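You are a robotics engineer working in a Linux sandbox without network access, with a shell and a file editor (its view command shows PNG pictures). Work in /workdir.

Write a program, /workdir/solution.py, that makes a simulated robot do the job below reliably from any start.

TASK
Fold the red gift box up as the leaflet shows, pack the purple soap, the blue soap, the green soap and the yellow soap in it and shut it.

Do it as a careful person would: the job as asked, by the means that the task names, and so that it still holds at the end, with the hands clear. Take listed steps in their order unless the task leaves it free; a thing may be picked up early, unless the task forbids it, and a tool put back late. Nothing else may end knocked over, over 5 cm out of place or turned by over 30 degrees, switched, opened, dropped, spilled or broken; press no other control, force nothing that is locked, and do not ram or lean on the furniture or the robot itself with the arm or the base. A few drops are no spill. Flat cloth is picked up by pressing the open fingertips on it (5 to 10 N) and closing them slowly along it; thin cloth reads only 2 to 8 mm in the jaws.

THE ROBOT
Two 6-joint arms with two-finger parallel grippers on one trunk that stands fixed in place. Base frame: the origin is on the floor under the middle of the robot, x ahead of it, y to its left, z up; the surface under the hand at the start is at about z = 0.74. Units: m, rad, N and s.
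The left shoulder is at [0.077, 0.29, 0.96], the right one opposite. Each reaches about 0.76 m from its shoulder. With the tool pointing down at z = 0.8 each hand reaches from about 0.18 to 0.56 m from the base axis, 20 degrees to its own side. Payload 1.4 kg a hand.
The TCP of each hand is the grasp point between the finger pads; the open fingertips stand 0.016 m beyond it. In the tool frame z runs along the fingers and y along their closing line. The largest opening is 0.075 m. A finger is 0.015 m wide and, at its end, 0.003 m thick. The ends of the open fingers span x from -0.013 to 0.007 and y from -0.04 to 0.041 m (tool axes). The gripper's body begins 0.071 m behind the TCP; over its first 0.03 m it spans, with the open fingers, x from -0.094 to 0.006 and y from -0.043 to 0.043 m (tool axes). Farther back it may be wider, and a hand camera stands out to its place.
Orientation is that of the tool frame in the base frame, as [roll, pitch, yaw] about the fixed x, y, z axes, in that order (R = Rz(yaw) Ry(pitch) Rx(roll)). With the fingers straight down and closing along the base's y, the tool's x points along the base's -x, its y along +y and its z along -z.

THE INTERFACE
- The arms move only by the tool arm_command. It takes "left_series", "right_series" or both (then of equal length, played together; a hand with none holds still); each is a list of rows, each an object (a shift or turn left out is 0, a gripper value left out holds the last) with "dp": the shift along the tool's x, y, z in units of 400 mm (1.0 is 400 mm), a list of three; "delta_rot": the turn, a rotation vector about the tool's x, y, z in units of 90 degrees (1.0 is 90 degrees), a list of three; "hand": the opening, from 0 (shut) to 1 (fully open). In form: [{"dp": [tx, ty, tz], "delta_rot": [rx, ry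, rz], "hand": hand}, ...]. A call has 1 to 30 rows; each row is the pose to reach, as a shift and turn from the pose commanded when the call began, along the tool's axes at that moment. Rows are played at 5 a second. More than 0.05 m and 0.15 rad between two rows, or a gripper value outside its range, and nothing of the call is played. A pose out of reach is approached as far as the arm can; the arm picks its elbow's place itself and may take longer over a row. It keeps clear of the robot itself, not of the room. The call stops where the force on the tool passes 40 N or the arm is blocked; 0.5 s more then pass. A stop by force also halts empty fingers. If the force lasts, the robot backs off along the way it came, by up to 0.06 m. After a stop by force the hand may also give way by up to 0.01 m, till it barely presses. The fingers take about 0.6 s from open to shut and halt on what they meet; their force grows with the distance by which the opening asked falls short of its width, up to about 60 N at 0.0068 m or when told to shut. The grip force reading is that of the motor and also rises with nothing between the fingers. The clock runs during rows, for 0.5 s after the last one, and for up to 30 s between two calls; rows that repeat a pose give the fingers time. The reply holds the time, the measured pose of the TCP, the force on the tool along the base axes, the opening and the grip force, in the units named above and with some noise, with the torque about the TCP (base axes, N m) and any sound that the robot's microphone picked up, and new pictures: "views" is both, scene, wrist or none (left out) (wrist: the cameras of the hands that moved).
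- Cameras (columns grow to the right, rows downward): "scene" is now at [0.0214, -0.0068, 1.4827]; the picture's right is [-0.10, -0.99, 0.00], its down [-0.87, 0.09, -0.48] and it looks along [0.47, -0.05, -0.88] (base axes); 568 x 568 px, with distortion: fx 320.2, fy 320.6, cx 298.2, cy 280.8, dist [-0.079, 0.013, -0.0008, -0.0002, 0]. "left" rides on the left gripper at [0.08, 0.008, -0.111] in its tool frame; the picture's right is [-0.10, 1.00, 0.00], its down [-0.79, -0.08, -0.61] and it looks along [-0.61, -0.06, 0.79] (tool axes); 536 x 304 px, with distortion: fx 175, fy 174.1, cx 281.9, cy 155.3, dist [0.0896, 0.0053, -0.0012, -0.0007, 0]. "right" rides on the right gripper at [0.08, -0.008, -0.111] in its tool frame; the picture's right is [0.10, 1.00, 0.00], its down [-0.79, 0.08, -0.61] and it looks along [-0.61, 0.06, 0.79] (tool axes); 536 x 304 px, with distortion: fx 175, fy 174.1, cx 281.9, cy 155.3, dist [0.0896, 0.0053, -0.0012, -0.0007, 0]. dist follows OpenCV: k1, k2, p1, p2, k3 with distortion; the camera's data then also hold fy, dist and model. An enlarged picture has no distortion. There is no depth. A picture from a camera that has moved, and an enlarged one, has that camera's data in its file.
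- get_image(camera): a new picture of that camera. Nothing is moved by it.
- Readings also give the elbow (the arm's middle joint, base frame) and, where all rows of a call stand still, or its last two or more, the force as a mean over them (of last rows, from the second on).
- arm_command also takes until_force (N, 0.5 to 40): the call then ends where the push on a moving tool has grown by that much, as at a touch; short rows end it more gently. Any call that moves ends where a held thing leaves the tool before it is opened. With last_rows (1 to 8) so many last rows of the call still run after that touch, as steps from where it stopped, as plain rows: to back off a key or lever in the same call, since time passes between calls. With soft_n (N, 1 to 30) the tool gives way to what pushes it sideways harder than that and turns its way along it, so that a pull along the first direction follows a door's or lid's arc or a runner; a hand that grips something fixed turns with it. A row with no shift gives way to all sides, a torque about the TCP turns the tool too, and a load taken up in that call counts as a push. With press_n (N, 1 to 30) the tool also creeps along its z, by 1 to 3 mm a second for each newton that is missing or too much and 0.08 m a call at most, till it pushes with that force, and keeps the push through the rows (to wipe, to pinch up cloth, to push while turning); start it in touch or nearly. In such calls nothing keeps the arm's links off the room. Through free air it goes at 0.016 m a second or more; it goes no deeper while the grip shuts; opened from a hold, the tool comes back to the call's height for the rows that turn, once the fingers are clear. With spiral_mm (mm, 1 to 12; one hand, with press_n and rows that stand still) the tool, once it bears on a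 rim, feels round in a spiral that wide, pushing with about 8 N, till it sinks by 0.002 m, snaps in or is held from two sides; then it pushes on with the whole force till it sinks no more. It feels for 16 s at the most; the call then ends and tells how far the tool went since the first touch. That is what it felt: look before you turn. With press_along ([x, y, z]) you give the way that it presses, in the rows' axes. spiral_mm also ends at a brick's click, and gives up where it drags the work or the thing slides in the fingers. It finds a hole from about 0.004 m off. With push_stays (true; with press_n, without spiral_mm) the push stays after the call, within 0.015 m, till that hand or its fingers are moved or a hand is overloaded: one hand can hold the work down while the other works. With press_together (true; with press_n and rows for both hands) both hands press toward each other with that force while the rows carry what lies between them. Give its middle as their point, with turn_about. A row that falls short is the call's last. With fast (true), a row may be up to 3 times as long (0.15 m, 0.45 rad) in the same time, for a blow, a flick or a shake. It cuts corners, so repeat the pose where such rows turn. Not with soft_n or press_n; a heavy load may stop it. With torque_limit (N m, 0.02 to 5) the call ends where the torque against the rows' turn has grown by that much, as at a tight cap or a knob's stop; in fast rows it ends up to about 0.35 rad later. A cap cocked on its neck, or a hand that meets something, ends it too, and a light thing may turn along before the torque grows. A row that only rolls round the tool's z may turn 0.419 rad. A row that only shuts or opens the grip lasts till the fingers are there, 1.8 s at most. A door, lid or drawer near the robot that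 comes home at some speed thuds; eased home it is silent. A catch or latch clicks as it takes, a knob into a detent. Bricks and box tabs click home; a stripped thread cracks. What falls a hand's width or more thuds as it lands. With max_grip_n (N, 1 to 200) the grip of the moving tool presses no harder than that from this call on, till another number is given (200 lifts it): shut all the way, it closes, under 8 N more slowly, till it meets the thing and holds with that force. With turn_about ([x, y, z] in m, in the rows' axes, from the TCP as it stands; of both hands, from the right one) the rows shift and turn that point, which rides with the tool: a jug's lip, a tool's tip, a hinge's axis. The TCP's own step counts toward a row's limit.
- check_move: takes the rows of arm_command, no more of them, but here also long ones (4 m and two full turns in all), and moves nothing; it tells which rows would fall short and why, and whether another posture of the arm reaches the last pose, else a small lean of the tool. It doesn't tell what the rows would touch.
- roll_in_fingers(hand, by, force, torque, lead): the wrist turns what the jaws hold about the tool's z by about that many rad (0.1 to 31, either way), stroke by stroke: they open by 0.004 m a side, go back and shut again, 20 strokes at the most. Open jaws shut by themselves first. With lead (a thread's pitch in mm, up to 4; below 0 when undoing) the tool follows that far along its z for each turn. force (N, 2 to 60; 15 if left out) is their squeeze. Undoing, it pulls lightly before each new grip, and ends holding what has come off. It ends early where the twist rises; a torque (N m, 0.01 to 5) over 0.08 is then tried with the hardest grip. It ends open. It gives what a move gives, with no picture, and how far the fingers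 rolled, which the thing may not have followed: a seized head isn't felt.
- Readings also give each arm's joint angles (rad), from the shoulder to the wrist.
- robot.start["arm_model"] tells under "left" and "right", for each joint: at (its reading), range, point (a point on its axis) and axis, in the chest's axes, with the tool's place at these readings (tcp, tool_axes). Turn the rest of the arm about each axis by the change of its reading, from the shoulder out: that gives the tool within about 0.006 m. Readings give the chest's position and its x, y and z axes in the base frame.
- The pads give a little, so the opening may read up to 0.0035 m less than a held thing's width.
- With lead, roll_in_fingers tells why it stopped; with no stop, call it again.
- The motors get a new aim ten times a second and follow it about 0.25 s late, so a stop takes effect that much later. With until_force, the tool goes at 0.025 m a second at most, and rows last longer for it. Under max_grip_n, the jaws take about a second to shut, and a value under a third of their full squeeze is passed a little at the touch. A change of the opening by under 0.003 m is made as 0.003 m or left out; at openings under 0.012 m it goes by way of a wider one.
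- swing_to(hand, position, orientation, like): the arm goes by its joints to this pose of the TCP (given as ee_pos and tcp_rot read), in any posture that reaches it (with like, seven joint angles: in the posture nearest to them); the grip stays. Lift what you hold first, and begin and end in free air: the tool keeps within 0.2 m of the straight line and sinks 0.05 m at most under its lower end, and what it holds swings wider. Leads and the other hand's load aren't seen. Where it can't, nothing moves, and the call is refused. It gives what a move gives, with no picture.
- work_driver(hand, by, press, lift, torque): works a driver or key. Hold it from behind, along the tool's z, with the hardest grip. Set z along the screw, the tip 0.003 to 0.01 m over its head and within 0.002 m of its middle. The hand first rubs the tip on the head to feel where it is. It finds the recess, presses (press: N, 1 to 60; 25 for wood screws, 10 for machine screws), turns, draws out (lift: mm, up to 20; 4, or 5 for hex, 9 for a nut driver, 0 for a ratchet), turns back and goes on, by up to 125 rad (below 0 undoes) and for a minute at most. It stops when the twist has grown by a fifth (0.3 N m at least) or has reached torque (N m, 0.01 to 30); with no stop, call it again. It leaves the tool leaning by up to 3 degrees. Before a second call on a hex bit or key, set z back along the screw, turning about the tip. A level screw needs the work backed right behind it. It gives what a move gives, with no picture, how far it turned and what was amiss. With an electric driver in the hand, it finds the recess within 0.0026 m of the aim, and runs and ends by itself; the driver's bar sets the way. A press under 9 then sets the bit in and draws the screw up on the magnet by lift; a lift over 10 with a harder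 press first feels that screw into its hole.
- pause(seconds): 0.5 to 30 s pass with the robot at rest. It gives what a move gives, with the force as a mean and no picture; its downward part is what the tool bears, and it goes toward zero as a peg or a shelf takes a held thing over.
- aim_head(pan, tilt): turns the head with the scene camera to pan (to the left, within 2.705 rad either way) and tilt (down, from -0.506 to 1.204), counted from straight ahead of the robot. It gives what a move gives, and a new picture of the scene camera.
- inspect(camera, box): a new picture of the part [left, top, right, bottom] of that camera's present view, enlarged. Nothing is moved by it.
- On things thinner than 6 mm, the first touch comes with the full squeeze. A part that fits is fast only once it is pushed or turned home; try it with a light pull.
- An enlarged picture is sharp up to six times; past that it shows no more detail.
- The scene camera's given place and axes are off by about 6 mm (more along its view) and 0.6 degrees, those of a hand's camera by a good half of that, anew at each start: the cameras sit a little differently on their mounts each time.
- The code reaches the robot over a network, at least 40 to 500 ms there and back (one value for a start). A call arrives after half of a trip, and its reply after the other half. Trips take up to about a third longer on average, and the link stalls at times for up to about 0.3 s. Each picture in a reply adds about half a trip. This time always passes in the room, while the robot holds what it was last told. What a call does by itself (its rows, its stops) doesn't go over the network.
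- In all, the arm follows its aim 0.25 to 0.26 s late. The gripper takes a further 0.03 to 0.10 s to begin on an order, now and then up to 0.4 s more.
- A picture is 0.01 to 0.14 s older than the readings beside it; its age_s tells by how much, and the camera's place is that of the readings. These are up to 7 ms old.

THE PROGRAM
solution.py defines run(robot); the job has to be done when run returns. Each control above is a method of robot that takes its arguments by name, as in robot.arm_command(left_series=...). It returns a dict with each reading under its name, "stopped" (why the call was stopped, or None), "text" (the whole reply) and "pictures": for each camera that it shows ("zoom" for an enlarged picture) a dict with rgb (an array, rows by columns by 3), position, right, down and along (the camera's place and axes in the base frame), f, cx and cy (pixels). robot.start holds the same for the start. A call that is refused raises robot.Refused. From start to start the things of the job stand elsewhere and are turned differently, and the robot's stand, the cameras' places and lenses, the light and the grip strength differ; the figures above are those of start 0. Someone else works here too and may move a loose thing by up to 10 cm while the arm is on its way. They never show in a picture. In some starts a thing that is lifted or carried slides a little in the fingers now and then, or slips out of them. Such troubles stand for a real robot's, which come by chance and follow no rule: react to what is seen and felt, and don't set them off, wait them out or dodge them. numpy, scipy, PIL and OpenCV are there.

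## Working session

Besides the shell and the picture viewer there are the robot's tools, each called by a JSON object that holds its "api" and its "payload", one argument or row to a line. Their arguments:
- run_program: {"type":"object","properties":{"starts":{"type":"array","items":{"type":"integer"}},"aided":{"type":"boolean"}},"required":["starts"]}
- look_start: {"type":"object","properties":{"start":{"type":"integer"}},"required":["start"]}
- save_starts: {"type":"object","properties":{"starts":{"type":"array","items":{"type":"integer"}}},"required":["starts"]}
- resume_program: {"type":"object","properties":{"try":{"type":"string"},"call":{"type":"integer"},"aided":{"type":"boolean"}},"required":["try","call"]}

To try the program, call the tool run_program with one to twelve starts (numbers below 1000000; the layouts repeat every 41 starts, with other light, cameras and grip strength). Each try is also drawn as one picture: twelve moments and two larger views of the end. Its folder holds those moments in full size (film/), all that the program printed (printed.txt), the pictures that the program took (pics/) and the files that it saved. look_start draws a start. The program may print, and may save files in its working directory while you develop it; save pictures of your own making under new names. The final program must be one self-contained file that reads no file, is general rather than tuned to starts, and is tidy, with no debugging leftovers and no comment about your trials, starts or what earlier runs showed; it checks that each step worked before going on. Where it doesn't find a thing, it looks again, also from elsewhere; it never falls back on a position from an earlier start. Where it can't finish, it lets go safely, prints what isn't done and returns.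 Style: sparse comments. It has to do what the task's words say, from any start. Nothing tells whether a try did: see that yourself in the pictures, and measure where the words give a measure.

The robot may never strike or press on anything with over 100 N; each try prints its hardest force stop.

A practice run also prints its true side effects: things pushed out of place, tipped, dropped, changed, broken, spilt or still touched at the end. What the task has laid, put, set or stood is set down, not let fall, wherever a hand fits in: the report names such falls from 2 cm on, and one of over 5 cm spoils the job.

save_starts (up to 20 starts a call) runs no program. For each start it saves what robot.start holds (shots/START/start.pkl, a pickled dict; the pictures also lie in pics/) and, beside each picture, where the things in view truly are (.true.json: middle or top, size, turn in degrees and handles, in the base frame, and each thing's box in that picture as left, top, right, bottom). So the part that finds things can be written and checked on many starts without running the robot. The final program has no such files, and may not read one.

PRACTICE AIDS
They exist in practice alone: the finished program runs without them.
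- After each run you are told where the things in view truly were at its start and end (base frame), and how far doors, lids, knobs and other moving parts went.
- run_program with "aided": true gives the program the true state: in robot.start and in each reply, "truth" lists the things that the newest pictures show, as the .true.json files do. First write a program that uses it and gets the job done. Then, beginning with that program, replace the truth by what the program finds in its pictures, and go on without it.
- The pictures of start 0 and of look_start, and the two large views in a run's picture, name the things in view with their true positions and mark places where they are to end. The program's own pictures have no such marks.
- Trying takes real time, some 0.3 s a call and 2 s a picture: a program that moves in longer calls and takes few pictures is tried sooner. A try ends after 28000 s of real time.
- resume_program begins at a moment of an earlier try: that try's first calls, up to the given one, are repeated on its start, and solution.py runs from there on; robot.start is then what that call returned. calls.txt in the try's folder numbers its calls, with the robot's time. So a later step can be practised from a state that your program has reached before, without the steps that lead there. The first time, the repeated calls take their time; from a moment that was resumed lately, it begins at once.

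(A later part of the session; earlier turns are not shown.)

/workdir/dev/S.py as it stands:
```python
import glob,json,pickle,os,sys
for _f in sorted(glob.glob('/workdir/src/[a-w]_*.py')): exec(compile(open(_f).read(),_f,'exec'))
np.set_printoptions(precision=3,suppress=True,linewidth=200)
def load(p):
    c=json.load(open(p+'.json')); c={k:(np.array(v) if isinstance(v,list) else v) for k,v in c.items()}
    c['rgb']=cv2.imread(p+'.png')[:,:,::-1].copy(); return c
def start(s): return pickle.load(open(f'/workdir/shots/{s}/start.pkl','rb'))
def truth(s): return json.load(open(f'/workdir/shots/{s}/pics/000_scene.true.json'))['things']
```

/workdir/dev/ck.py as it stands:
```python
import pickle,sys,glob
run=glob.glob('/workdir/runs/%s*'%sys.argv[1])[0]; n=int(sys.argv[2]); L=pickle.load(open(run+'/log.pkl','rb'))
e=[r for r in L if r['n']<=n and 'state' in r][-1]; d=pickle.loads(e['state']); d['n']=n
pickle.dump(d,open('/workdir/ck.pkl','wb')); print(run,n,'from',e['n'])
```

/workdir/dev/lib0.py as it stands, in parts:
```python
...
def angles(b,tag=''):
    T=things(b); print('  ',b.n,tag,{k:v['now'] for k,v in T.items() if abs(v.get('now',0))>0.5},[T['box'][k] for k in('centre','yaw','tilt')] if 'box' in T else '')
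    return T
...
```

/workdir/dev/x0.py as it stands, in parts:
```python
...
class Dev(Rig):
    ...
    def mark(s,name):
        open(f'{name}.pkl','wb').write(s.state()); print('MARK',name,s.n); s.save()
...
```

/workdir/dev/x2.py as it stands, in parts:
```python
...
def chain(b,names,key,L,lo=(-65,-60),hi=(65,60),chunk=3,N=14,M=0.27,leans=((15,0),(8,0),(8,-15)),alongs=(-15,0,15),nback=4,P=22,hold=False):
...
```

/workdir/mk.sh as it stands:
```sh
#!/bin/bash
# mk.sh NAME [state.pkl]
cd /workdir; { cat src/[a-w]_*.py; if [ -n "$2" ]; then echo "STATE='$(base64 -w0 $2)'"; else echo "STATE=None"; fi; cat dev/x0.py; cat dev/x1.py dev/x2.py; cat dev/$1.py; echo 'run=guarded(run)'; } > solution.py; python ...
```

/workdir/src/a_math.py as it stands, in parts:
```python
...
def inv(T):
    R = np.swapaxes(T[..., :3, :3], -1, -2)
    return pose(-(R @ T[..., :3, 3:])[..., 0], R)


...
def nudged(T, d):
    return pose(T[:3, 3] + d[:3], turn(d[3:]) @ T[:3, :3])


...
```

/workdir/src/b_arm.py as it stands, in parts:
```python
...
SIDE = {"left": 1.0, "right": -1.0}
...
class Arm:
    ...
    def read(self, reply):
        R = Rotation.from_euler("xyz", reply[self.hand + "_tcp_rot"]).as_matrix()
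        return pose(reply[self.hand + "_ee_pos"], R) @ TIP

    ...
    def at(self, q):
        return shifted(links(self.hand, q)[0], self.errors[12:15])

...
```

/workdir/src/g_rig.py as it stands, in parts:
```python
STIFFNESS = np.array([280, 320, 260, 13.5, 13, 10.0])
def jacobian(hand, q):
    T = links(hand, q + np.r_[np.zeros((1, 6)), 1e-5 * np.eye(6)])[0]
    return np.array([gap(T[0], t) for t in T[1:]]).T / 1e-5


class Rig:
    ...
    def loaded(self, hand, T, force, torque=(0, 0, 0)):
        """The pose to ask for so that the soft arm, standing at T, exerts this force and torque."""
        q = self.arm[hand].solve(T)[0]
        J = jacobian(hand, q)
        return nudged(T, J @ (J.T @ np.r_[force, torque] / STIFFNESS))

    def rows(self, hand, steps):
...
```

```bash
cd /workdir; cat src/f_see.py; cat dev/lay.py; ls start0 start0/pics shots/0 shots/0/pics; cat shots/0/pics/000_scene.true.json | head -c 3000
```

```text
def tints(rgb):
    return np.log(rgb[..., 0] / rgb[..., 1]), np.log(rgb[..., 1] / rgb[..., 2])


def is_red(rgb):
    warm, yellow = tints(rgb)
    return (warm > 0.5) & (yellow > -0.2) & (yellow < 0.4)


def is_wood(rgb):
    warm, yellow = tints(rgb)
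    return (np.abs(warm - 0.15) < 0.11) & (np.abs(yellow - 0.25) < 0.12) & (rgb[..., 1] > 35)


def rim_points(step=0.005):
    """Points along the panels' outlines with their outward directions, in each panel's own axes."""
    panel, points, outward = [], [], []
    for i, name in enumerate(PANELS):
        for a, b in zip(OUTLINE[name], np.roll(OUTLINE[name], -1, 0)):
            n = int(np.linalg.norm(b - a) / step)
            for t in (np.arange(n) + 0.5) / n if n > 1 else ():
                panel.append(i)
                points.append(a + (b - a) * t)
                outward.append(np.cross(unit(b - a), UP))
    return np.array(panel), np.array(points), np.array(outward)


RIM_PANEL, RIM_POINTS, RIM_OUT = rim_points()


def first_hit(F, eye, P):
    """Which panel each ray from the eye through P meets first (-1: none), and at what part of the way."""
    hit, part = np.full(len(P), -1), np.full(len(P), 9.0)
    for i, name in enumerate(PANELS):
        R, origin = F[i, :3, :3], F[i, :3, 3]
        e, d = (eye - origin) @ R, (P - eye) @ R
        middle, half = EXTENT[name][0][:3, 3], EXTENT[name][1]
        d = np.where(np.abs(d) < 1e-9, 1e-9, d)
        a, b = (middle - half - e) / d, (middle + half - e) / d
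        t, end = np.minimum(a, b).max(1), np.maximum(a, b).min(1)
        met = (t < end) & (t > 0) & (t < part)
        if name[:4] in ("wing", "flap", "inne") or "ear" in name:
            for k in np.flatnonzero(met):
                at = (e + d[k] * (t[k] + end[k]) / 2)[:2] / MM
                met[k] = cv2.pointPolygonTest(np.float32(OUTLINE[name][:, :2] / MM), at, True) > -0.5
        hit[met], part[met] = i, t[met]
    return hit, part


def hidden(eye, P, balls):
    """Whether the robot is in the way from the eye to each point."""
    ray = P - eye
    length = np.linalg.norm(ray, axis=1)
    ray = ray / length[:, None]
    out = np.zeros(len(P), bool)
    if balls is not None:
        centres = balls[:, :3] - eye
        along = np.clip(ray @ centres.T, 0.03, length[:, None])
        miss = dot(centres, centres) - 2 * along * (ray @ centres.T) + along ** 2
        out = (miss < (balls[:, 3] + 0.005) ** 2).any(1)
    if eye[2] > 1.3:
        out |= (eye + ray * ((0.85 - eye[2]) / ray[:, 2:]))[:, 0] < 0.168
    return out


def stacked(box):
    return np.array(list(box.frames().values()))


def placed(F, panel, local):
    return (F[panel, :3, :3] @ local[..., None])[..., 0] + F[panel, :3, 3]


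def contour(view, T, box, balls):
    """The edges that the camera should see: panel, point, pixel, outward normal and what lies beyond."""
    F, eye = stacked(box), T[:3, 3]
    R = F[RIM_PANEL, :3, :3]
    toward = ((eye - placed(F, RIM_PANEL, RIM_POINTS))[:, None] @ R)[:, 0]
    face = np.sign(toward[:, 2:]) * np.where(dot(toward, RIM_OUT) > 0, -1, 1)[:, None]
    local = RIM_POINTS + face * UP * HALF_CARD
    P = placed(F, RIM_PANEL, local)
    along, out = (R @ np.cross(UP, RIM_OUT)[..., None])[..., 0], (R @ RIM_OUT[..., None])[..., 0]
    aside = unit(np.cross(along, P - eye))
    aside *= np.sign(dot(aside, out + R[..., 2] * face))[:, None]
    pixel = view.project(P, T)
    tangent = view.project(P + MM * along, T) - pixel
    normal = unit(tangent[:, ::-1] * [1, -1] + 1e-9)
    normal *= np.sign(dot(view.project(P + MM * aside, T) - pixel, normal))[:, None]
    keep = view.inside(pixel, 5) & ((P - eye) @ T[:3, 2] > 0.03) & (np.abs(dot(along, unit(P - eye))) < 0.95)
    keep[keep] = ~hidden(eye, P[keep], balls)
    panel, local, P, aside, pixel, normal = (v[keep] for v in (RIM_PANEL, local, P, aside, pixel, normal))
    own, part = first_hit(F, eye, P - 1.2 * MM * aside)
    beyond = first_hit(F, eye, P + 3.5 * MM * aside)[0]
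    keep = (own == panel) & ((beyond < 0) | (np.abs(dot(F[beyond, :3, 2], F[panel, :3, 2])) < 0.9))
    return tuple(v[keep] for v in (panel, local, pixel, normal, beyond))


def match_edges(view, T, box, balls, reach):
    """For each expected edge point the nearby edge in the picture, with a weight."""
    panel, local, pixel, normal, beyond = contour(view, T, box, balls)
    s = np.arange(-reach - 3, reach + 3.1, 0.5)
    rgb = view.sample(pixel[:, None] + s[None, :, None] * normal[:, None])
    warm, shade, s = tints(rgb)[0], np.log(rgb[..., 0]), s[6:-6]
    inner, outer = np.s_[:, 3:-9], np.s_[:, 9:-3]
    outline = (warm[inner] - warm[outer]) * (is_red(rgb[:, 1:-11]) & ~is_red(rgb[:, 11:-1]))
    fold = np.abs(shade[inner] - shade[outer]) * (is_red(rgb[inner]) & is_red(rgb[outer]))
    strength = np.where((beyond < 0)[:, None], outline / 0.2, fold / 0.07)
    j, i = np.argmax(strength * np.exp(-0.5 * (s / reach) ** 2), 1), np.arange(len(panel))
    window = rgb[i[:, None], j[:, None] + np.arange(1, 12)]
    level = np.where((beyond < 0)[:, None], window[..., 1] - 0.4 * window[..., 0], window[..., 0])
    step = level[:, -1:] - level[:, :1]
    share = np.clip((level - level[:, :1]) / np.where(np.abs(step) < 1, 1, step), -0.2, 1.2).mean(1)
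    found = pixel + (s[j] + (0.5 - share) * 5.5)[:, None] * normal
    good = (strength[i, j] > 1) & view.inside(found, 3) & ((beyond >= 0) | (window[:, -1, 1] > window[:, 0, 1]))
    weight = np.where(beyond < 0, 1.0, 0.4)
    return (panel[good], local[good], found[good], normal[good], weight[good]), len(panel)


def fit(views, model, spread, balls, reaches, x=None):
    """Fits model(x), which gives a box and a pose for each view, to the edges in the views.
    Returns x, its uncertainty and the counts of matched and of expected edge points."""
    x = np.zeros(len(spread)) if x is None else x
    for reach in reaches:
        box, poses = model(x)
        matches = [match_edges(view, T, box, balls, reach) for view, T in zip(views, poses)]

        def misfit(x):
            box, poses = model(x)
            F = stacked(box)
            return np.concatenate([
                dot(view.project(placed(F, panel, local), T) - found, normal) * weight
                for view, T, ((panel, local, found, normal, weight), _) in zip(views, poses, matches)])

        for _ in range(3):
            r = misfit(x)
            J = np.array([misfit(x + 0.01 * d) - r for d in np.diag(spread)]).T / 0.01
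            w = 0.3 / (1 + (r / max(reach / 5, 0.6)) ** 2)
            H = J.T @ (J * w[:, None]) + np.eye(len(x))
            x = x - np.linalg.solve(H, J.T @ (r * w) + x / spread) * spread
    return x, np.sqrt(np.diag(np.linalg.inv(H))) * spread, int((np.abs(r) < 1).sum()), sum(n for _, n in matches)


def fit_camera(view, box, balls, loose=1.0):
    """The camera's true pose, found from the box in its picture."""
    spread = loose * np.r_[[0.01] * 3, [0.06] * 3]
    tries = [(0, 0)] if loose < 0.5 else [(0, 0), (0.06, 0), (-0.06, 0), (0, 0.06), (0, -0.06)]

    def model(x):
        return box, [nudged(view.T, x)]

    fits = [fit([view], model, spread, balls, (12, 8, 5, 3, 2), np.r_[0, 0, 0, view.T[:3, :2] @ t]) for t in tries]
    x, doubt, matched, expected = max(fits, key=lambda f: f[2])
    return nudged(view.T, x), doubt, matched, expected


GRID = 0.0025
PLAN = np.stack(np.meshgrid(np.arange(-0.1, 1.0, GRID), np.arange(-0.8, 0.8, GRID), [TABLE], indexing="ij"), -1)[:, :, 0]


def from_above(view, balls):
    """The table's plane as seen from straight above, and where it is in sight."""
    pixels = view.project(PLAN)
    seen = view.inside(pixels) & ((PLAN - view.T[:3, 3]) @ view.T[:3, 2] > 0.3)
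    seen[seen] = ~hidden(view.T[:3, 3], PLAN[seen], balls)
    return view.sample(pixels), seen


def find_edge(view, balls):
    """The table's edge on the robot's side, as a pose whose x axis points onto the table."""
    rgb, seen = from_above(view, balls)
    wood = cv2.medianBlur(np.uint8(is_wood(rgb) & seen), 5).astype(bool)
    warm, yellow = tints(rgb)
    floor = seen & (np.abs(warm) < 0.2) & (yellow < 0.1)
    border = wood & cv2.dilate(np.uint8(floor), np.ones((5, 5))).astype(bool)
    border &= ~cv2.erode(np.uint8(wood), np.ones((3, 3))).astype(bool)
    rim, top = PLAN[border][:, :2], PLAN[wood][::20, :2]
    if len(rim) < 40:
        return None
    best = (0, 0, 0)
    for angle in np.arange(-80, 80, 0.5) * DEG:
        inward = [np.cos(angle), np.sin(angle)]
        depths = rim @ inward
        first = np.percentile(top @ inward, 1)
        for depth in first + np.arange(-0.02, 0.01, 0.002):
            best = max(best, ((np.abs(depths - depth) < 0.003).sum() * (0.03 < depth < 0.55), angle, depth))
    count, angle, depth = best
    if count < 30:
        return None
    inward = np.array([np.cos(angle), np.sin(angle)])
    line = rim[np.abs(rim @ inward - depth) < 0.004]
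    normal = np.linalg.svd(line - line.mean(0))[2][1]
    normal *= np.sign(normal @ inward)
    depth = line.mean(0) @ normal
    return pose(np.r_[normal * depth * 1.02, TABLE], frame(UP, np.r_[normal, 0]))


exec(open('/workdir/dev/S.py').read())
def draw(s,ax=None,boxes=(),S=400):
    im=np.full((S,int(S*1.4),3),255,np.uint8); px=lambda P:np.int32(np.c_[(0.7-np.array(P)[:,1])*S,(0.95-np.array(P)[:,0])*S])
    L=LAY[s%41]; E=L['edge']
    cv2.fillPoly(im,[px(apply(E,[[0,-1,0],[0,1,0],[0.53,1,0],[0.53,-1,0]]))],(170,210,235))
    for B,c in [(Box(L['T']),(60,60,220))]+[(B,(0,150,0)) for B in boxes]:
        for n,F in B.frames().items(): cv2.polylines(im,[px(apply(F,OUTLINE[n]))],True,c)
    sq=np.array([[1,1,0],[1,-1,0],[-1,-1,0],[-1,1,0]])
    for T in L['soaps']: cv2.fillPoly(im,[px(apply(T,sq*SOAP/2))],(160,60,60))
    if L['leaflet'] is not None: cv2.polylines(im,[px(apply(L['leaflet'],sq*[0.091,0.21,0]))],True,(0,0,0))
    cv2.polylines(im,[px(sq*[0.114,0.41,0]+[0.054,0,0])],True,(90,90,90))
    for y in(-.3,.3): cv2.circle(im,tuple(px([[0.06,y]])[0]),int(0.49*S),(200,200,200))
    cv2.putText(im,str(s),(5,20),0,0.7,(0,0,0),2); return im
if os.path.exists('/workdir/dev/lay.pkl'): LAY=pickle.load(open('/workdir/dev/lay.pkl','rb'))
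else:
    LAY={}
    for s in range(41):
        st=start(s); th=truth(s); b=[t for t in th if t['name']=='red gift box']; 
        for f in('left','right'):
            th=th+json.load(open(f'/workdir/shots/{s}/pics/000_{f}.true.json'))['things']
        g=lambda n:{tuple(t['centre']):t for t in th if t['name']==n}.values()
        b=list(g('red gift box'))[0]; T=lying(*b['centre'][:2],b['yaw']*DEG)
        balls=np.concatenate([np.c_[spheres(h,joints(h,Arm(h,st).read(st))[0],0.075),RADII] for h in SIDE])
        c=st['pictures']['scene']; v=View(c,camera_pose(c)); E=find_edge(v,balls); lf=list(g('gift box leaflet'))
        ang=None if E is None else np.arctan2(E[1,0],E[0,0])/DEG
        a=0 if s in(0,6,12,17,19,21,26,29,39) else -45; n=np.array([np.cos(a*DEG),np.sin(a*DEG),0])
        d=round((np.array(lf[0]['centre'])@n-0.434)/0.05)*0.05 if lf else 0.2 if s in(39,2) else round(E[:3,3]@n/0.05)*0.05
        print(s,ang and round(ang,1),E is not None and round(E[:3,3]@n,3),round(d,2),len(g('soap')),len(lf),lf and lf[0]['yaw'])
        LAY[s]=dict(T=T,edge=pose(n*d+[0,0,TABLE],frame(UP,n)),soaps=[pose(t['centre'],turn([0,0,t['yaw']*DEG])) for t in g('soap')],leaflet=pose(lf[0]['centre'],turn([0,0,(lf[0]['yaw']+90)*DEG])) if lf else pose(n*(d+0.434)+np.cross(UP,n)*(T[:3,3]@np.cross(UP,n)-0.055)+0.875*UP,frame(UP,n)))
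    pickle.dump(LAY,open('/workdir/dev/lay.pkl','wb'))
if __name__=='__main__' and len(sys.argv)>1 and sys.argv[1]=='all':
    ims=[draw(s,S=260) for s in range(41)]+[draw(0,S=260)*0]
    cv2.imwrite('pics/m.png',np.vstack([np.hstack(ims[i:i+6]) for i in range(0,42,6)]))
shots/0:
pics
start.pkl

shots/0/pics:
000_left.json
000_left.png
000_left.true.json
000_right.json
000_right.png
000_right.true.json
000_scene.json
000_scene.png
000_scene.true.json

start0:
pics

start0/pics:
000_left.json
000_left.png
000_right.json
000_right.png
000_scene.json
000_scene.png
{"time_s": 0.0, "things": [{"name": "red gift box", "centre": [0.401, -0.169, 0.741], "size": [0.183, 0.173, 0.003], "yaw": 145.0, "tilt": 0, "foot_top_z": [0.74, 0.743], "box": [299, 267, 388, 330]}, {"name": "soap", "centre": [0.552, 0.159, 0.75], "size": [0.068, 0.044, 0.021], "yaw": -144.0, "tilt": 0, "foot_top_z": [0.74, 0.761], "box": [212, 243, 234, 255]}, {"name": "red gift box inside", "top": [0.4, -0.17, 0.743], "size": [0.156, 0.136], "yaw": 145.0}, {"name": "soap", "centre": [0.399, 0.144, 0.75], "size": [0.068, 0.044, 0.021], "yaw": 167.0, "tilt": 0, "foot_top_z": [0.74, 0.761], "box": [213, 282, 237, 310]}, {"name": "soap", "centre": [0.341, 0.048, 0.75], "size": [0.068, 0.044, 0.021], "yaw": -33.0, "tilt": 0, "foot_top_z": [0.74, 0.761], "box": [248, 297, 277, 329]}, {"name": "soap", "centre": [0.546, 0.067, 0.75], "size": [0.068, 0.044, 0.021], "yaw": -100.0, "tilt": 0, "foot_top_z": [0.74, 0.761], "box": [239, 236, 266, 255]}, {"name": "red gift box right side", "centre": [0.307, -0.102, 0.741], "moves": "turns", "axis": [0.58, 0.81, 0.0], "pivot": [0.327, -0.116, 0.741], "now": 0.0, "shut_open": [90.0, 0.0], "box": [291, 299, 359, 345]}, {"name": "red gift box right back ear", "centre": [0.243, -0.192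, 0.741], "handles": [[0.235, -0.211, 0.741]], "moves": "turns", "axis": [-0.81, 0.58, 0.0], "pivot": [0.258, -0.169, 0.741], "now": 0.0, "shut_open": [90.0, 0.0], "box": [351, 330, 379, 352]}, {"name": "red gift box right front ear", "centre": [0.372, -0.01, 0.741], "handles": [[0.389, 0.006, 0.741]], "moves": "turns", "axis": [0.81, -0.58, 0.0], "pivot": [0.355, -0.034, 0.741], "now": -0.0, "shut_open": [90.0, 0.0], "box": [273, 289, 299, 313]}, {"name": "red gift box back wall", "centre": [0.337, -0.259, 0.741], "moves": "turns", "axis": [-0.81, 0.58, 0.0], "pivot": [0.351, -0.24, 0.741], "now": -0.0, "shut_open": [90.0, 0.0], "box": [360, 273, 405, 339]}, {"name": "red gift box right lid wing", "centre": [0.188, -0.287, 0.741], "handles": [[0.171, -0.288, 0.741]], "moves": "turns", "axis": [0.58, 0.81, 0.0], "pivot": [0.205, -0.295, 0.741], "now": 0.0, "shut_open": [90.0, 0.0], "box": [381, 338, 420, 361]}, {"name": "red gift box front wall", "centre": [0.466, -0.079, 0.741], "moves": "turns", "axis": [0.81, -0.58, 0.0], "pivot": [0.452, -0.098, 0.741], "now": -0.0, "shut_open": [90.0, 0.0], "box": [282, 248, 319, 298]}, {"name": "red gift box inner wall", "centre": [0.497, -0.035, 0.741], "handles": [[0.506, -0.022, 0.741]], "moves": "turns", "axis": [0.81, -0.58, 0.0], "pivot": [0.483, -0.054, 0.741], "now": -0.0, "shut_open": [90.0, 0.0], "box": [267, 238, 299, 287]}, {"name": "red gift box wall top", "centre": [0.481, -0.056, 0.741], "moves": "turns", "axis": [0.81, -0.58, 0.0], "pivot": [0.479, -0.059, 0.741], "now": -0.0, "shut_open": [90.0, 0.0], "box": [281, 260, 300, 288]}, {"name": "red gift box lid", "centre": [0.276, -0.345, 0.741], "moves": "turns", "axis": [-0.81, 0.58, 0.0], "pivot": [0.323, -0.279, 0.741], "now":
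```

View /workdir/start0/pics/000_scene.png

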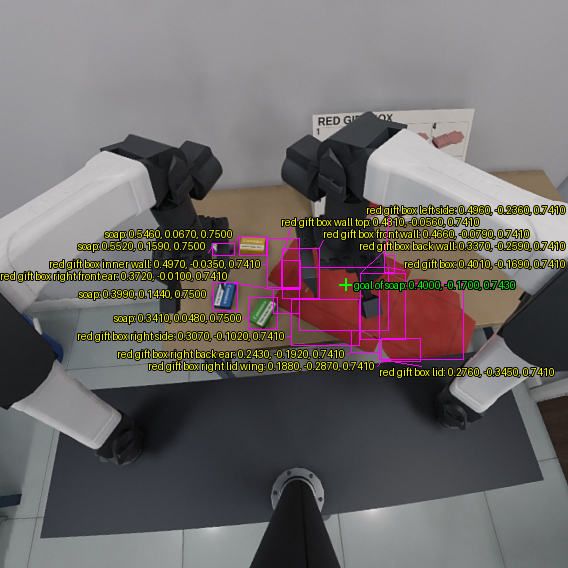

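```bash
cd /workdir; cat runs/035_start26/printed.txt | cut -c1-220; ls runs/035_start26 runs/035_start26/film; ls pics; cat runs/033_start26/printed.txt | cut -c1-220 | head -40
```

```text
[(18.0, np.float64(11.4), 'right', (1, 15, 0, 0, 15)), (18.0, -9, 'right', (1, 15, 0, 0, 0))]
43 pin l [-60.9 -62.2  -0.4] e [-6. 26. 35.] [11. -0.  1.] F [ 1. -4. 24.] o 0.0
45 in r [122.4  15.3   7.2] e [-1.  1.  7.] [0. 0. 0.] F [ 1.  2. 10.] o 49.8
dz 0.7532566638439597
46 8 r [73.1 12.7 35.5] e [ 6.  3. -3.] [ 0. -2. -1.] F [ 1. -1. -1.] o 50.0
       47  [[0.391, 0.046, 0.741], 172.0, 0] 
48 2 r [79.  13.3 42. ] e [-1.  0. -0.] [-0.  0. -0.] F [ 0. -1. -2.] o 38.9
       49  [[0.391, 0.045, 0.741], 172.0, 0] 
50 5 r [49.1 11.3 43.7] e [-1.  1.  0.] [-0.  0. -0.] F [ 2.  4. -0.] o 29.9
       51  [[0.391, 0.045, 0.741], 172.0, 0] 
52 8 r [23.3  8.1 24.9] e [-1.  1.  1.] [ 0.  0. -0.] F [2. 4. 0.] o 29.9
       53  [[0.391, 0.045, 0.741], 172.0, 0] 
54 11 r [14.4  5.   3.7] e [-2.  1.  5.] [ 0.  0. -0.] F [1. 5. 6.] o 29.8
       55  [[0.391, 0.045, 0.741], 172.0, 0] 
56 12 r [15.5  5.1  3.1] e [-6.  0.  9.] [0. 2. 0.] F [ 0.  1. 11.] o 29.8
       57  [[0.391, 0.045, 0.741], 172.0, 0] 
       60  [[0.391, 0.045, 0.741], 172.0, 0] 
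       64  [[0.391, 0.045, 0.741], 172.0, 0] 
MARK side+ 64
runs/035_start26:
calls.txt
film
film.png
log.pkl
pics
printed.txt
side+.pkl
solution.py

runs/035_start26/film:
00_69s.png
01_76s.png
02_86s.png
03_92s.png
04_99s.png
05_104s.png
06_107s.png
07_111s.png
08_113s.png
09_117s.png
10_128s.png
11_128s.png
m.png
[(18.0, np.float64(21.2), 'left', (1, 15, 0, 0, -15))]
151 pin r [-7.8 62.1 -5.1] e [-10. -25.  18.] [-6.  1. -0.] F [ 2.  5. 26.] o 0.0
153 in l [ -15.8 -168.3    5. ] e [1. 1. 4.] [ 0. -0.  0.] F [-1. -0.  6.] o 50.2
dz -1.5201841258581927
154 2 l [ -14.  -157.2    5.8] e [ -2. -33.  -6.] [-8.  1. -2.] F [  2. -14.   8.] o 51.2
    155 {'rim': 1.1, 'front ear-': 80.3, 'back ear-': -0.8, 'side-': 63.1, 'front ear+': 82.1, 'side+': 65.1, 'back ear+': -9.5} [[0.387, 0.055, 0.741], 169.0, 0]
156 5 l [ -14.2 -157.    18.5] e [ -2. -31. -10.] [-8.  1. -2.] F [  0. -11.   0.] o 51.2
    157 {'inner': 3.1, 'rim': 3.6, 'front': 4.1, 'front ear-': 80.3, 'back ear-': -0.8, 'side-': 63.1, 'front ear+': 82.1, 'side+': 65.1, 'back ear+': -9.5} [[0.387, 0.055, 0.741], 169.0, 0]
158 8 l [ -14.8 -148.    47.2] e [ -1. -25.  -8.] [-7.  1. -2.] F [ 1. -8.  0.] o 50.8
    159 {'inner': 12.3, 'rim': 13.4, 'front': 12.7, 'front ear-': 80.3, 'back ear-': -0.8, 'side-': 63.1, 'front ear+': 82.0, 'side+': 65.1, 'back ear+': -9.5} [[0.387, 0.055, 0.741], 169.0, 0]
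160 11 l [ -15.9 -116.8   78.1] e [ -1. -11.  -4.] [-3.  0. -1.] F [-2. -3.  0.] o 37.9
    161 {'inner': 15.2, 'rim': 38.5, 'front': 29.8, 'front ear-': 80.3, 'back ear-': -0.8, 'side-': 63.1, 'front ear+': 82.0, 'side+': 65.1, 'back ear+': -9.5} [[0.387, 0.055, 0.741], 169.0, 0]
162 13 l [-16.8 -59.9  88.8] e [ 0. -5.  1.] [-1.  0. -0.] F [ 3. -3.  1.] o 30.9
    163 {'inner': 13.0, 'rim': 40.5, 'front': 70.3, 'front ear-': 81.3, 'back ear-': -0.8, 'side-': 63.1, 'front ear+': 82.0, 'side+': 65.1, 'back ear+': -9.5} [[0.387, 0.055, 0.741], 169.0, 0]
    166 {'inner': 3.6, 'rim': 19.0, 'back ear-': -0.8, 'side-': 63.1, 'front': 33.9, 'front ear-': 80.3, 'side+': 65.1, 'back ear+': -9.5, 'front ear+': 82.0} [[0.387, 0.055, 0.741], 169.0, 0]
    170 {'inner': 3.5, 'front ear+': 82.0, 'rim': 19.0, 'front': 33.9, 'side+': 65.1, 'front ear-': 80.3} [[0.387, 0.056, 0.741], 169.0, 0]
MARK front 170
[(13.0, np.float64(21.7), 'left', (1, 0, -20))]
173 pin r [-22.9  55.2  -1.7] e [ -1. -15.  14.] [-4. -0.  0.] F [-1.  1. 18.] o 0.0
175 in l [   1.2 -215.5   45.4] e [ 1.  0. -0.] [-0. -0.  0.] F [ 0. -0.  1.] o 60.0
176 0 l [   2.2 -199.7   44.2] e [ 2.  1. -1.] [ 0. -0.  0.] F [-4. -0. -2.] o 60.0
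    177 {'inner': 3.5, 'rim': 19.0, 'side-': 63.1, 'back ear-': -0.8, 'front': 33.9, 'front ear+': 82.0, 'side+': 65.2, 'back ear+': -9.5, 'front ear-': 80.3} [[0.387, 0.056, 0.741], 169.0, 0]
178 1 l [   2.1 -165.7   75.3] e [ 2. -2.  0.] [-0.  0. -0.] F [ 2. -1. -1.] o 59.8
    179 {'inner': 4.5, 'rim': 22.1, 'front': 51.1, 'side-': 63.1, 'back ear-': -0.8, 'front ear+': 82.0, 'front ear-': 80.3, 'side+': 65.2, 'back ear+': -9.5} [[0.387, 0.056, 0.741], 169.0, 0]
180 2 l [   2.2 -129.1   86.2] e [ 2. -4. -0.] [-1.  0.  0.] F [-2. -0. -3.] o 59.8
    181 {'inner': 6.3, 'rim': 26.8, 'front': 69.7, 'side-': 63.1, 'back ear-': -0.8, 'front ear+': 82.0, 'front ear-': 80.3, 'side+': 65.2, 'back ear+': -9.5} [[0.387, 0.056, 0.741], 169.0, 0]
182 3 l [   2.8 -103.4   86.9] e [ 2. -7.  1.] [-2.  0.  0.] F [ 3. -3. -0.] o 59.8
    183 {'inner': 6.2, 'rim': 26.6, 'front': 86.4, 'front ear+': 92.7, 'side-': 63.1, 'back ear-': -0.8, 'front ear-': 93.2, 'side+': 65.2, 'back ear+': -9.5} [[0.387, 0.056, 0.741], 169.0, 0]
184 4 l [  3.2 -85.2  79.4] e [-2. -6.  3.] [-1.  1.  0.] F [-2. -1.  2.] o 59.8
    185 {'inner': 8.7, 'rim': 31.7, 'front': 96.8, 'front ear+': 110.9, 'side-': 64.8, 'back ear-': -0.8, 'front ear-': 112.2, 'side+': 68.0, 'back ear+': -9.5} [[0.387, 0.056, 0.741], 169.0, 0]
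186 5 l [  3.2 -78.1  69.3] e [-5.  2.  5.] [1. 1. 0.] F [ 1. -0.  7.] o 60.0
    187 {'inner': 13.5, 'rim': 41.8, 'front': 98.2, 'front ear+': 120.1, 'side-': 68.4, 'back ear-': -0.8, 'front ear-': 121.4, 'side+': 70.2, 'back ear+': -9.5} [[0.387, 0.056, 0.741], 169.0, 0]
188 6 l [  3.5 -72.9  59.9] e [-6.  8.  9.] [ 3.  2. -0.] F [ 1. -1. 16.] o 54.9
    189 {'rim': 49.7, 'inner': 18.3, 'front': 98.8, 'front ear+': 130.2, 'side-': 73.6, 'back ear-': -0.8, 'front ear-': 130.0, 'side+': 73.6, 'back ear+': -9.5} [[0.387, 0.056, 0.741], 169.0, 0]
190 7 l [  4.6 -70.1  53.5] e [-6. 12. 11.] [ 4.  1. -0.] F [ 5. -2. 26.] o 45.9
    191 {'rim': 51.1, 'inner': 22.5, 'front': 98.3, 'front ear+': 132.9, 'side-': 75.9, 'back ear-': -0.8, 'front ear-': 133.0, 'side+': 76.0, 'back ear+': -9.5} [[0.387, 0.056, 0.741], 169.0, 0]
  ! 192 stopped in row 1 (left hand): the force on the tool passed its limit at 40 N (the readings are from after the stop); the commanded pose is now the measured one
FAILED cut
```

```bash
cd /workdir; cat > dev/p10.py <<'E'
def side(b,name):
    a0=b.box.angles[name]; A=[a0+a for a in(0,2,5,9,14,20,27,35)]+[a for a in(45,58,72,86,100,114,127,138,147,155,161,166) if a>a0+40]
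    chain(b,[name],[(a,) for a in A],48.2,(-70,-22),(70,22),chunk=3,N=15,M=lambda a:np.interp(a,[130,145,160],[0.25,0.6,0.85]),nback=8,leans=((15,0),(8,0),(3,-10)),alongs=(0,))
def run(robot):
    b=Dev(robot)
    for name in('side+','side-'):
        side(b,name); b.mark(name)
        if b.box.angles[name]<50: return
E
python dev/ck.py 029 40; ./mk.sh p10 ck.pkl; cut -c1-200 runs/034_start26/printed.txt | tail -32
```

```text
/workdir/runs/029_start26 40 from 40
154 8 l [ -23.  -148.3   45.7] e [ -9. -23.  -5.] [-6.  2. -1.] F [-2. -8.  0.] o 35.9
       155 front 13 rim 14 inner 13 side+ 65 fe+ 82 be+ -10 side- 63 fe- 80 be- -1 [[0.39, 0.051, 0.741], 167.0, 0] 
156 0 l [ -21.1 -123.6   53.3] e [ -6. -17.  -4.] [-4.  2. -1.] F [-2. -5.  1.] o 30.1
       157 front 8 rim 55 inner 19 side+ 65 fe+ 82 be+ -10 side- 63 fe- 80 be- -1 [[0.39, 0.051, 0.741], 167.0, 0] 
158 1 l [-20.5 -99.5  60.9] e [ -4. -10.  -4.] [-2.  1. -1.] F [ 1. -4.  0.] o 30.1
       159 front 18 rim 73 inner 18 side+ 65 fe+ 82 be+ -10 side- 63 fe- 80 be- -1 [[0.39, 0.051, 0.741], 167.0, 0] 
160 2 l [-20.1 -78.5  65.6] e [-3. -9. -1.] [-2.  1. -1.] F [ 0. -3.  1.] o 29.9
       161 front 35 rim 78 inner 17 side+ 65 fe+ 82 be+ -10 side- 63 fe- 80 be- -1 [[0.39, 0.051, 0.741], 167.0, 0] 
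162 3 l [-19.2 -60.3  61.5] e [ -3. -10.   2.] [-2.  1. -1.] F [ 4. -5.  5.] o 29.9
       163 front 49 rim 84 inner 16 side+ 67 fe+ 93 be+ -10 side- 64 fe- 95 be- -1 [[0.39, 0.051, 0.741], 167.0, 0] 
164 4 l [-18.5 -48.8  55.2] e [-3. -6.  7.] [-1.  1. -1.] F [ 2. -3. 10.] o 29.9
       165 front 58 rim 88 inner 16 side+ 74 fe+ 112 be+ -10 side- 71 fe- 116 be- -1 [[0.39, 0.051, 0.741], 167.0, 0] 
166 5 l [-18.4 -49.4  47.4] e [-4. -1. 13.] [-0.  1. -0.] F [-1. -0. 20.] o 29.8
       167 front 57 rim 98 inner 15 side+ 84 fe+ 117 be+ -10 side- 82 fe- 127 be- -1 [[0.39, 0.051, 0.741], 167.0, 0] 
       170 front 29 rim 53 inner 7 side+ 81 fe+ 82 be+ -10 side- 82 fe- 80 be- -1 [[0.39, 0.051, 0.741], 167.0, 0] 
       174 front 29 rim 53 inner 7 side+ 81 fe+ 82 be+ -10 side- 82 fe- 80 be- -1 [[0.39, 0.051, 0.741], 167.0, 0] 
MARK front 174
[(np.float64(7.5), np.float64(20.4), 'left', (1, 0, -20)), (np.float64(6.5), np.float64(21.2), 'left', (1, 10, -20)), (np.float64(2.6), np.float64(20.7), 'left', (1, 0, 0))]
177 pin r [ 5.4 55.7 -2.5] e [ -7. -22.  16.] [-6.  1. -0.] F [-1.  0. 23.] o 0.0
179 in l [   1.2 -184.7   66.7] e [ 1. -1.  2.] [0. 0. 0.] F [-0.  1.  2.] o 59.8
180 0 l [   2.  -170.5   65.7] e [ 2. -1.  1.] [ 0. -0. -0.] F [ 1. -1.  0.] o 59.8
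       181 front 29 rim 53 inner 7 side+ 81 fe+ 82 be+ -10 side- 73 fe- 80 be- -1 [[0.39, 0.051, 0.741], 167.0, 0] 
182 1 l [   2.9 -118.1   72.5] e [ 1. -4. -2.] [-1.  0.  0.] F [ 1. -2. -1.] o 59.7
       183 front 52 rim 75 inner 9 side+ 81 fe+ 82 be+ -10 side- 73 fe- 80 be- -1 [[0.39, 0.051, 0.741], 167.0, 0] 
184 2 l [  4.  -87.7  60.7] e [-3. -3.  2.] [-0.  1.  0.] F [ 1. -1.  8.] o 59.7
       185 front 75 rim 81 inner 12 side+ 82 fe+ 100 be+ -10 side- 78 fe- 114 be- -1 [[0.39, 0.051, 0.741], 167.0, 0] 
186 3 l [  3.5 -76.7  49.2] e [-4.  6.  5.] [2. 1. 0.] F [1. 0. 8.] o 49.8
       187 front 84 rim 86 inner 13 side+ 89 fe+ 109 be+ -10 side- 91 fe- 131 be- -1 [[0.39, 0.051, 0.741], 167.0, 0] 
188 4 l [  5.4 -75.5  43.3] e [-2.  8. 10.] [ 2.  1. -0.] F [ 6. -1. 28.] o 41.0
       189 front 82 rim 88 inner 14 side+ 90 fe+ 107 be+ -10 side- 92 fe- 130 be- -1 [[0.39, 0.051, 0.741], 167.0, 0] 
  ! 190 stopped in row 1 (left hand): the force on the tool passed its limit at 46 N (the readings are from after the stop); the commanded pose is now the measured one
FAILED cut
```

{"api": "resume_program", "payload": {
  "try": "029_start26",
  "call": 40,
  "aided": true
}}

```text
start 26: the program ran to its end; ended at 105 s after 6 calls; force stops 1, the hardest at 50 N; side effects: gift box is still touched; picture: runs/036_start26/film.png
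truly, at the start (base frame, m): red gift box middle [0.345, 0.168, 0.741], turned 169.0 degrees; soap middle [0.288, 0.456, 0.75], turned -57.0 degrees; red gift box inside top [0.345, 0.166, 0.743], turned 169.0 degrees; soap middle [0.395, 0.471, 0.75], turned 144.0 degrees; soap middle [0.395, 0.575, 0.75], turned -58.0 degrees; soap middle [0.527, 0.494, 0.75], turned -169.0 degrees; red gift box back wall middle [0.325, 0.059, 0.741], turned to -0.0 degrees (shut 90.0, open 0.0); red gift box lid middle [0.305, -0.045, 0.741], turned to 0.0 degrees (shut 90.0, open 0.0); red gift box right back ear middle [0.211, 0.081, 0.741], turned to 0.0 degrees (shut 90.0, open 0.0); red gift box right lid wing middle [0.201, -0.028, 0.741], turned to 0.0 degrees (shut 90.0, open 0.0); red gift box left lid wing middle [0.408, -0.068, 0.741], turned to 0.0 degrees (shut 90.0, open 0.0); red gift box lid flap middle [0.286, -0.144, 0.741], turned to 0.0 degrees (shut 90.0, open 0.0); red gift box right side middle [0.231, 0.189, 0.741], turned to 0.0 degrees (shut 90.0, open 0.0); red gift box left back ear middle [0.438, 0.038, 0.741], turned to 0.0 degrees (shut 90.0, open 0.0); red gift box left side middle [0.459, 0.146, 0.741], turned to 0.0 degrees (shut 90.0, open 0.0); red gift box front wall middle [0.366, 0.276, 0.741], turned to -0.0 degrees (shut 90.0, open 0.0)
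truly, at the end (base frame, m): red gift box middle [0.379, 0.056, 0.741], turned 167.0 degrees; soap middle [0.288, 0.456, 0.75], turned -57.0 degrees; red gift box inside top [0.378, 0.054, 0.743], turned 167.0 degrees; soap middle [0.395, 0.471, 0.75], turned 144.0 degrees; soap middle [0.395, 0.575, 0.75], turned -58.0 degrees; soap middle [0.527, 0.494, 0.75], turned -169.0 degrees; red gift box right side middle [0.266, 0.081, 0.742], turned to 0.4 degrees (shut 90.0, open 0.0); red gift box left side middle [0.492, 0.031, 0.742], turned to 0.4 degrees (shut 90.0, open 0.0); red gift box back wall middle [0.355, -0.052, 0.741], turned to 0.0 degrees (shut 90.0, open 0.0); red gift box left back ear middle [0.467, -0.077, 0.742], turned to 0.3 degrees (shut 90.0, open 0.0); red gift box right front ear middle [0.29, 0.191, 0.742], turned to -0.0 degrees (shut 90.0, open 0.0); red gift box right back ear middle [0.242, -0.026, 0.742], turned to 0.2 degrees (shut 90.0, open 0.0); red gift box front wall middle [0.403, 0.164, 0.742], turned to 0.2 degrees (shut 90.0, open 0.0); red gift box left front ear middle [0.516, 0.141, 0.742], turned to 0.5 degrees (shut 90.0, open 0.0); red gift box wall top middle [0.409, 0.191, 0.742], turned to -0.0 degrees (shut 90.0, open 0.0); red gift box lid middle [0.332, -0.155, 0.741], turned to -0.0 degrees (shut 90.0, open 0.0)
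truly, parts that move: red gift box back wall turns from 90 (shut) to 0 (open) degrees: -0 at the start, -0 to 0.1 on the way, 0 at the end; red gift box lid turns from 90 (shut) to 0 (open) degrees: 0 at the start, -0.1 to 0 on the way, -0 at the end; red gift box right back ear turns from 90 (shut) to 0 (open) degrees: 0 at the start, 0 to 0.2 on the way, 0.2 at the end; red gift box right lid wing turns from 90 (shut) to 0 (open) degrees: 0 at the start, 0 to 0 on the way, 0 at the end; red gift box left lid wing turns from 90 (shut) to 0 (open) degrees: 0 at the start, 0 to 0 on the way, 0 at the end; red gift box lid flap turns from 90 (shut) to 0 (open) degrees: 0 at the start, 0 to 0 on the way, 0 at the end; red gift box right side turns from 90 (shut) to 0 (open) degrees: 0 at the start, 0 to 0.4 on the way, 0.4 at the end; red gift box left back ear turns from 90 (shut) to 0 (open) degrees: 0 at the start, 0 to 0.3 on the way, 0.3 at the end
[(np.float64(11.1), np.float64(13.5), 'left', (-1, 8, 0, 0, 0)), (15.6, np.float64(7.1), 'left', (-1, 3, -10, 0, 0)), (18.0, -9, 'right', (1, 15, 0, 0, 0))]
43 pin r [-32.9  25.5  -0.8] e [ 14. -19.  29.] [-6. -6. -1.] F [ 1.  1. 23.] o 0.0
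45 in l [122.2   1.3   2.3] e [0. 0. 3.] [-0.  0.  0.] F [ 2. -0.  9.] o 50.0
dz -1.1649698920008777
  ! 46 stopped in row 4 (left hand): the force on the tool passed its limit at 50 N (the readings are from after the stop); the commanded pose is now the measured one
FAILED cut
```

```bash
cd /workdir; cat dev/S.py; cat > dev/t16.py <<'E'
exec(open('/workdir/dev/S.py').read())
import glob
run=glob.glob('/workdir/runs/%s*'%sys.argv[1])[0]; L=pickle.load(open(run+'/log.pkl','rb'))
for r in L:
    if int(sys.argv[2])<=r['n']<=int(sys.argv[3]) and 'where' in r:
        d=pickle.loads(r['state']); B=d['box'][0]; R=B[:3,:3].T
        for h in SIDE: print(r['n'],h[0],((inv(B)@r['where'][h])[:3,3]*1000).round(1),(R@r['where'][h][:3,2]).round(2),'F',(R@r[h+'_force']).round(0),np.round(r[h+'_joint angles'],2))
E
python dev/t16.py 036 43 46
```

```text
import glob,json,pickle,os,sys
for _f in sorted(glob.glob('/workdir/src/[a-w]_*.py')): exec(compile(open(_f).read(),_f,'exec'))
np.set_printoptions(precision=3,suppress=True,linewidth=200)
def load(p):
    c=json.load(open(p+'.json')); c={k:(np.array(v) if isinstance(v,list) else v) for k,v in c.items()}
    c['rgb']=cv2.imread(p+'.png')[:,:,::-1].copy(); return c
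def start(s): return pickle.load(open(f'/workdir/shots/{s}/start.pkl','rb'))
def truth(s): return json.load(open(f'/workdir/shots/{s}/pics/000_scene.true.json'))['things']
43 l [ 221.4 -366.6  207. ] [ 0. -0. -1.] F [-1. -1. -1.] [-0.74  0.06  0.    1.81  1.23  1.52  0.  ]
43 r [-32.9  25.5  -2.3] [ 0.35 -0.49 -0.8 ] F [ 1.  1. 23.] [ 0.54  1.12  0.    1.11  0.84  0.93 -0.42]
44 l [121.9   1.2  38.2] [-0.14  0.   -0.99] F [-2.  1.  0.] [ 0.98  0.34  0.    2.22  0.44  1.61 -0.78]
44 r [-32.5  25.1  -2.1] [ 0.35 -0.49 -0.79] F [-0.  0. 23.] [ 0.53  1.12  0.    1.11  0.84  0.93 -0.42]
45 l [122.2   1.3   0.8] [-0.13  0.01 -0.99] F [ 2. -0.  9.] [ 0.97  0.45  0.    2.26  0.29  1.6  -0.78]
45 r [-32.5  25.1  -2.1] [ 0.35 -0.49 -0.79] F [-0.  1. 23.] [ 0.53  1.12  0.    1.11  0.84  0.93 -0.42]
46 l [124.2  -2.1   0.3] [-0.1  -0.   -0.99] F [0. 1. 5.] [ 0.96  0.47  0.    2.24  0.33  1.59 -0.78]
46 r [-24.4  21.8   2.3] [ 0.39 -0.51 -0.77] F [1. 1. 4.] [ 0.54  1.12  0.    1.11  0.85  0.88 -0.4 ]
```

View /workdir/runs/036_start26/film.png

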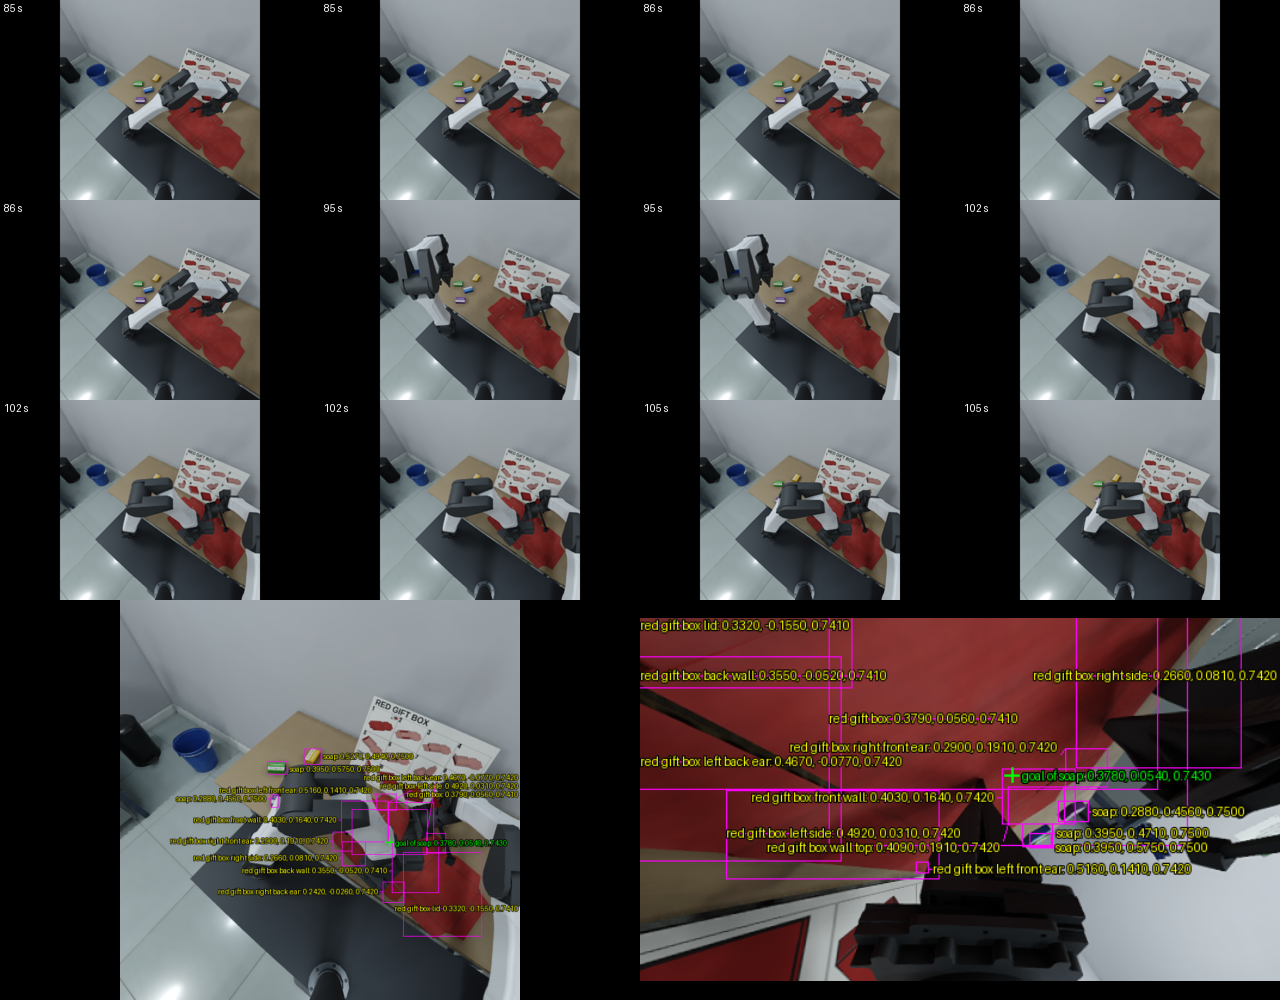

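```bash
cd /workdir; python - <<'E'
s=open('src/g_rig.py').read()
s=s.replace("""        J = jacobian(hand, q)
        return nudged(T, J @ (J.T @ np.r_[force, torque] / STIFFNESS))
""","""        return self.arm[hand].at(q + jacobian(hand, q).T @ np.r_[force, torque] / STIFFNESS)
""")
open('src/g_rig.py','w').write(s)
E
./mk.sh p10 ck.pkl; cat dev/p5.py dev/p6.py | head -40; grep -n "stroke\|turned\|shut" runs/029_start26/printed.txt | head -20
```

```text
def run(robot):
    b=Dev(robot); b.see(); h='right'; k=1; name='side+'; B=b.box; ax=B.frames()[name][:3,1]
    scoop(b,h,k,name,55); b.mark('sc')
    def go(a,M): 
        b.move(h,b.loaded(h,pinch(B,name,a,18,k),-5*UP,-ax*M),step=0.02,rest=1); b.sh(h,a); b.see(pose_too=False)
    go(75,0.7); go(92,0.8); b.call('pause',seconds=8); b.see(pose_too=False); go(75,0.5); go(60,0.2)
    go(90,0.8); go(105,0.9); go(120,1); go(132,1); go(110,0.5); go(90,0.2)
    b.move(h,pinch(B,name,85,19,k),0.03,rest=2); b.move(h,backed(b.aim(h),0.05)); b.see(); b.call('pause',seconds=10); b.see(); b.mark('end')
def run(robot):
    b=Dev(robot); pass
    drag(b,'left',np.array([0.05,-0.14,0])); b.park('left')
    for name in('side+','side-'):
        h,k=pick(b,name)
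        for i in range(4):
            a=b.box.angles[name]
            if a>14: break
            stroke(b,h,k,name,20 if a<3 else 34,inset=12 if a<3 else 7,P=27,grip=16,fresh=i==0)
        else: b.save(); return
        b.mark('pre'+name); sweep_side(b,name); b.mark(name)
4:44 shut 60 15 l [113.3   0.4  -1.4] e [-13.  -7.   9.] [-3.  4.  0.] F [ 1.  2. 22.] o 55.8
5:45 turned 0 l [105.8   2.3   6.7] e [  9. -14.  14.] [-4. -2.  1.] F [-0. -0. 20.] o 46.4
9:51 shut 55 15 l [115.3   0.8  -1.4] e [-13.  -7.   9.] [-3.  4. -0.] F [ 2.  2. 23.] o 51.7
10:52 turned 13 l [108.9   2.4  10.7] e [ 37. -18.  32.] [-6. -9.  3.] F [ 2. -0. 25.] o 43.5
14:58 shut 54 15 l [114.8   0.6  -1.4] e [-13.  -7.   9.] [-3.  4. -0.] F [ 2.  1. 22.] o 50.8
15:59 turned 15 l [108.3   1.9  10.2] e [ 37. -19.  32.] [-6. -9.  3.] F [-4.  1. 26.] o 43.9
40:89 shut 60 14 l [-107.6   -3.2   -5.7] e [-4. 16. 21.] [ 5.  0. -0.] F [-1. -1. 24.] o 61.9
41:90 turned 12 l [-99.6  -4.4   2.3] e [-27.  20.  24.] [6. 5. 1.] F [-0. -1. 26.] o 60.2
45:96 shut 55 15 l [-109.2   -3.8   -5.8] e [-4. 15. 21.] [5. 1. 0.] F [-2.  0. 24.] o 58.8
```

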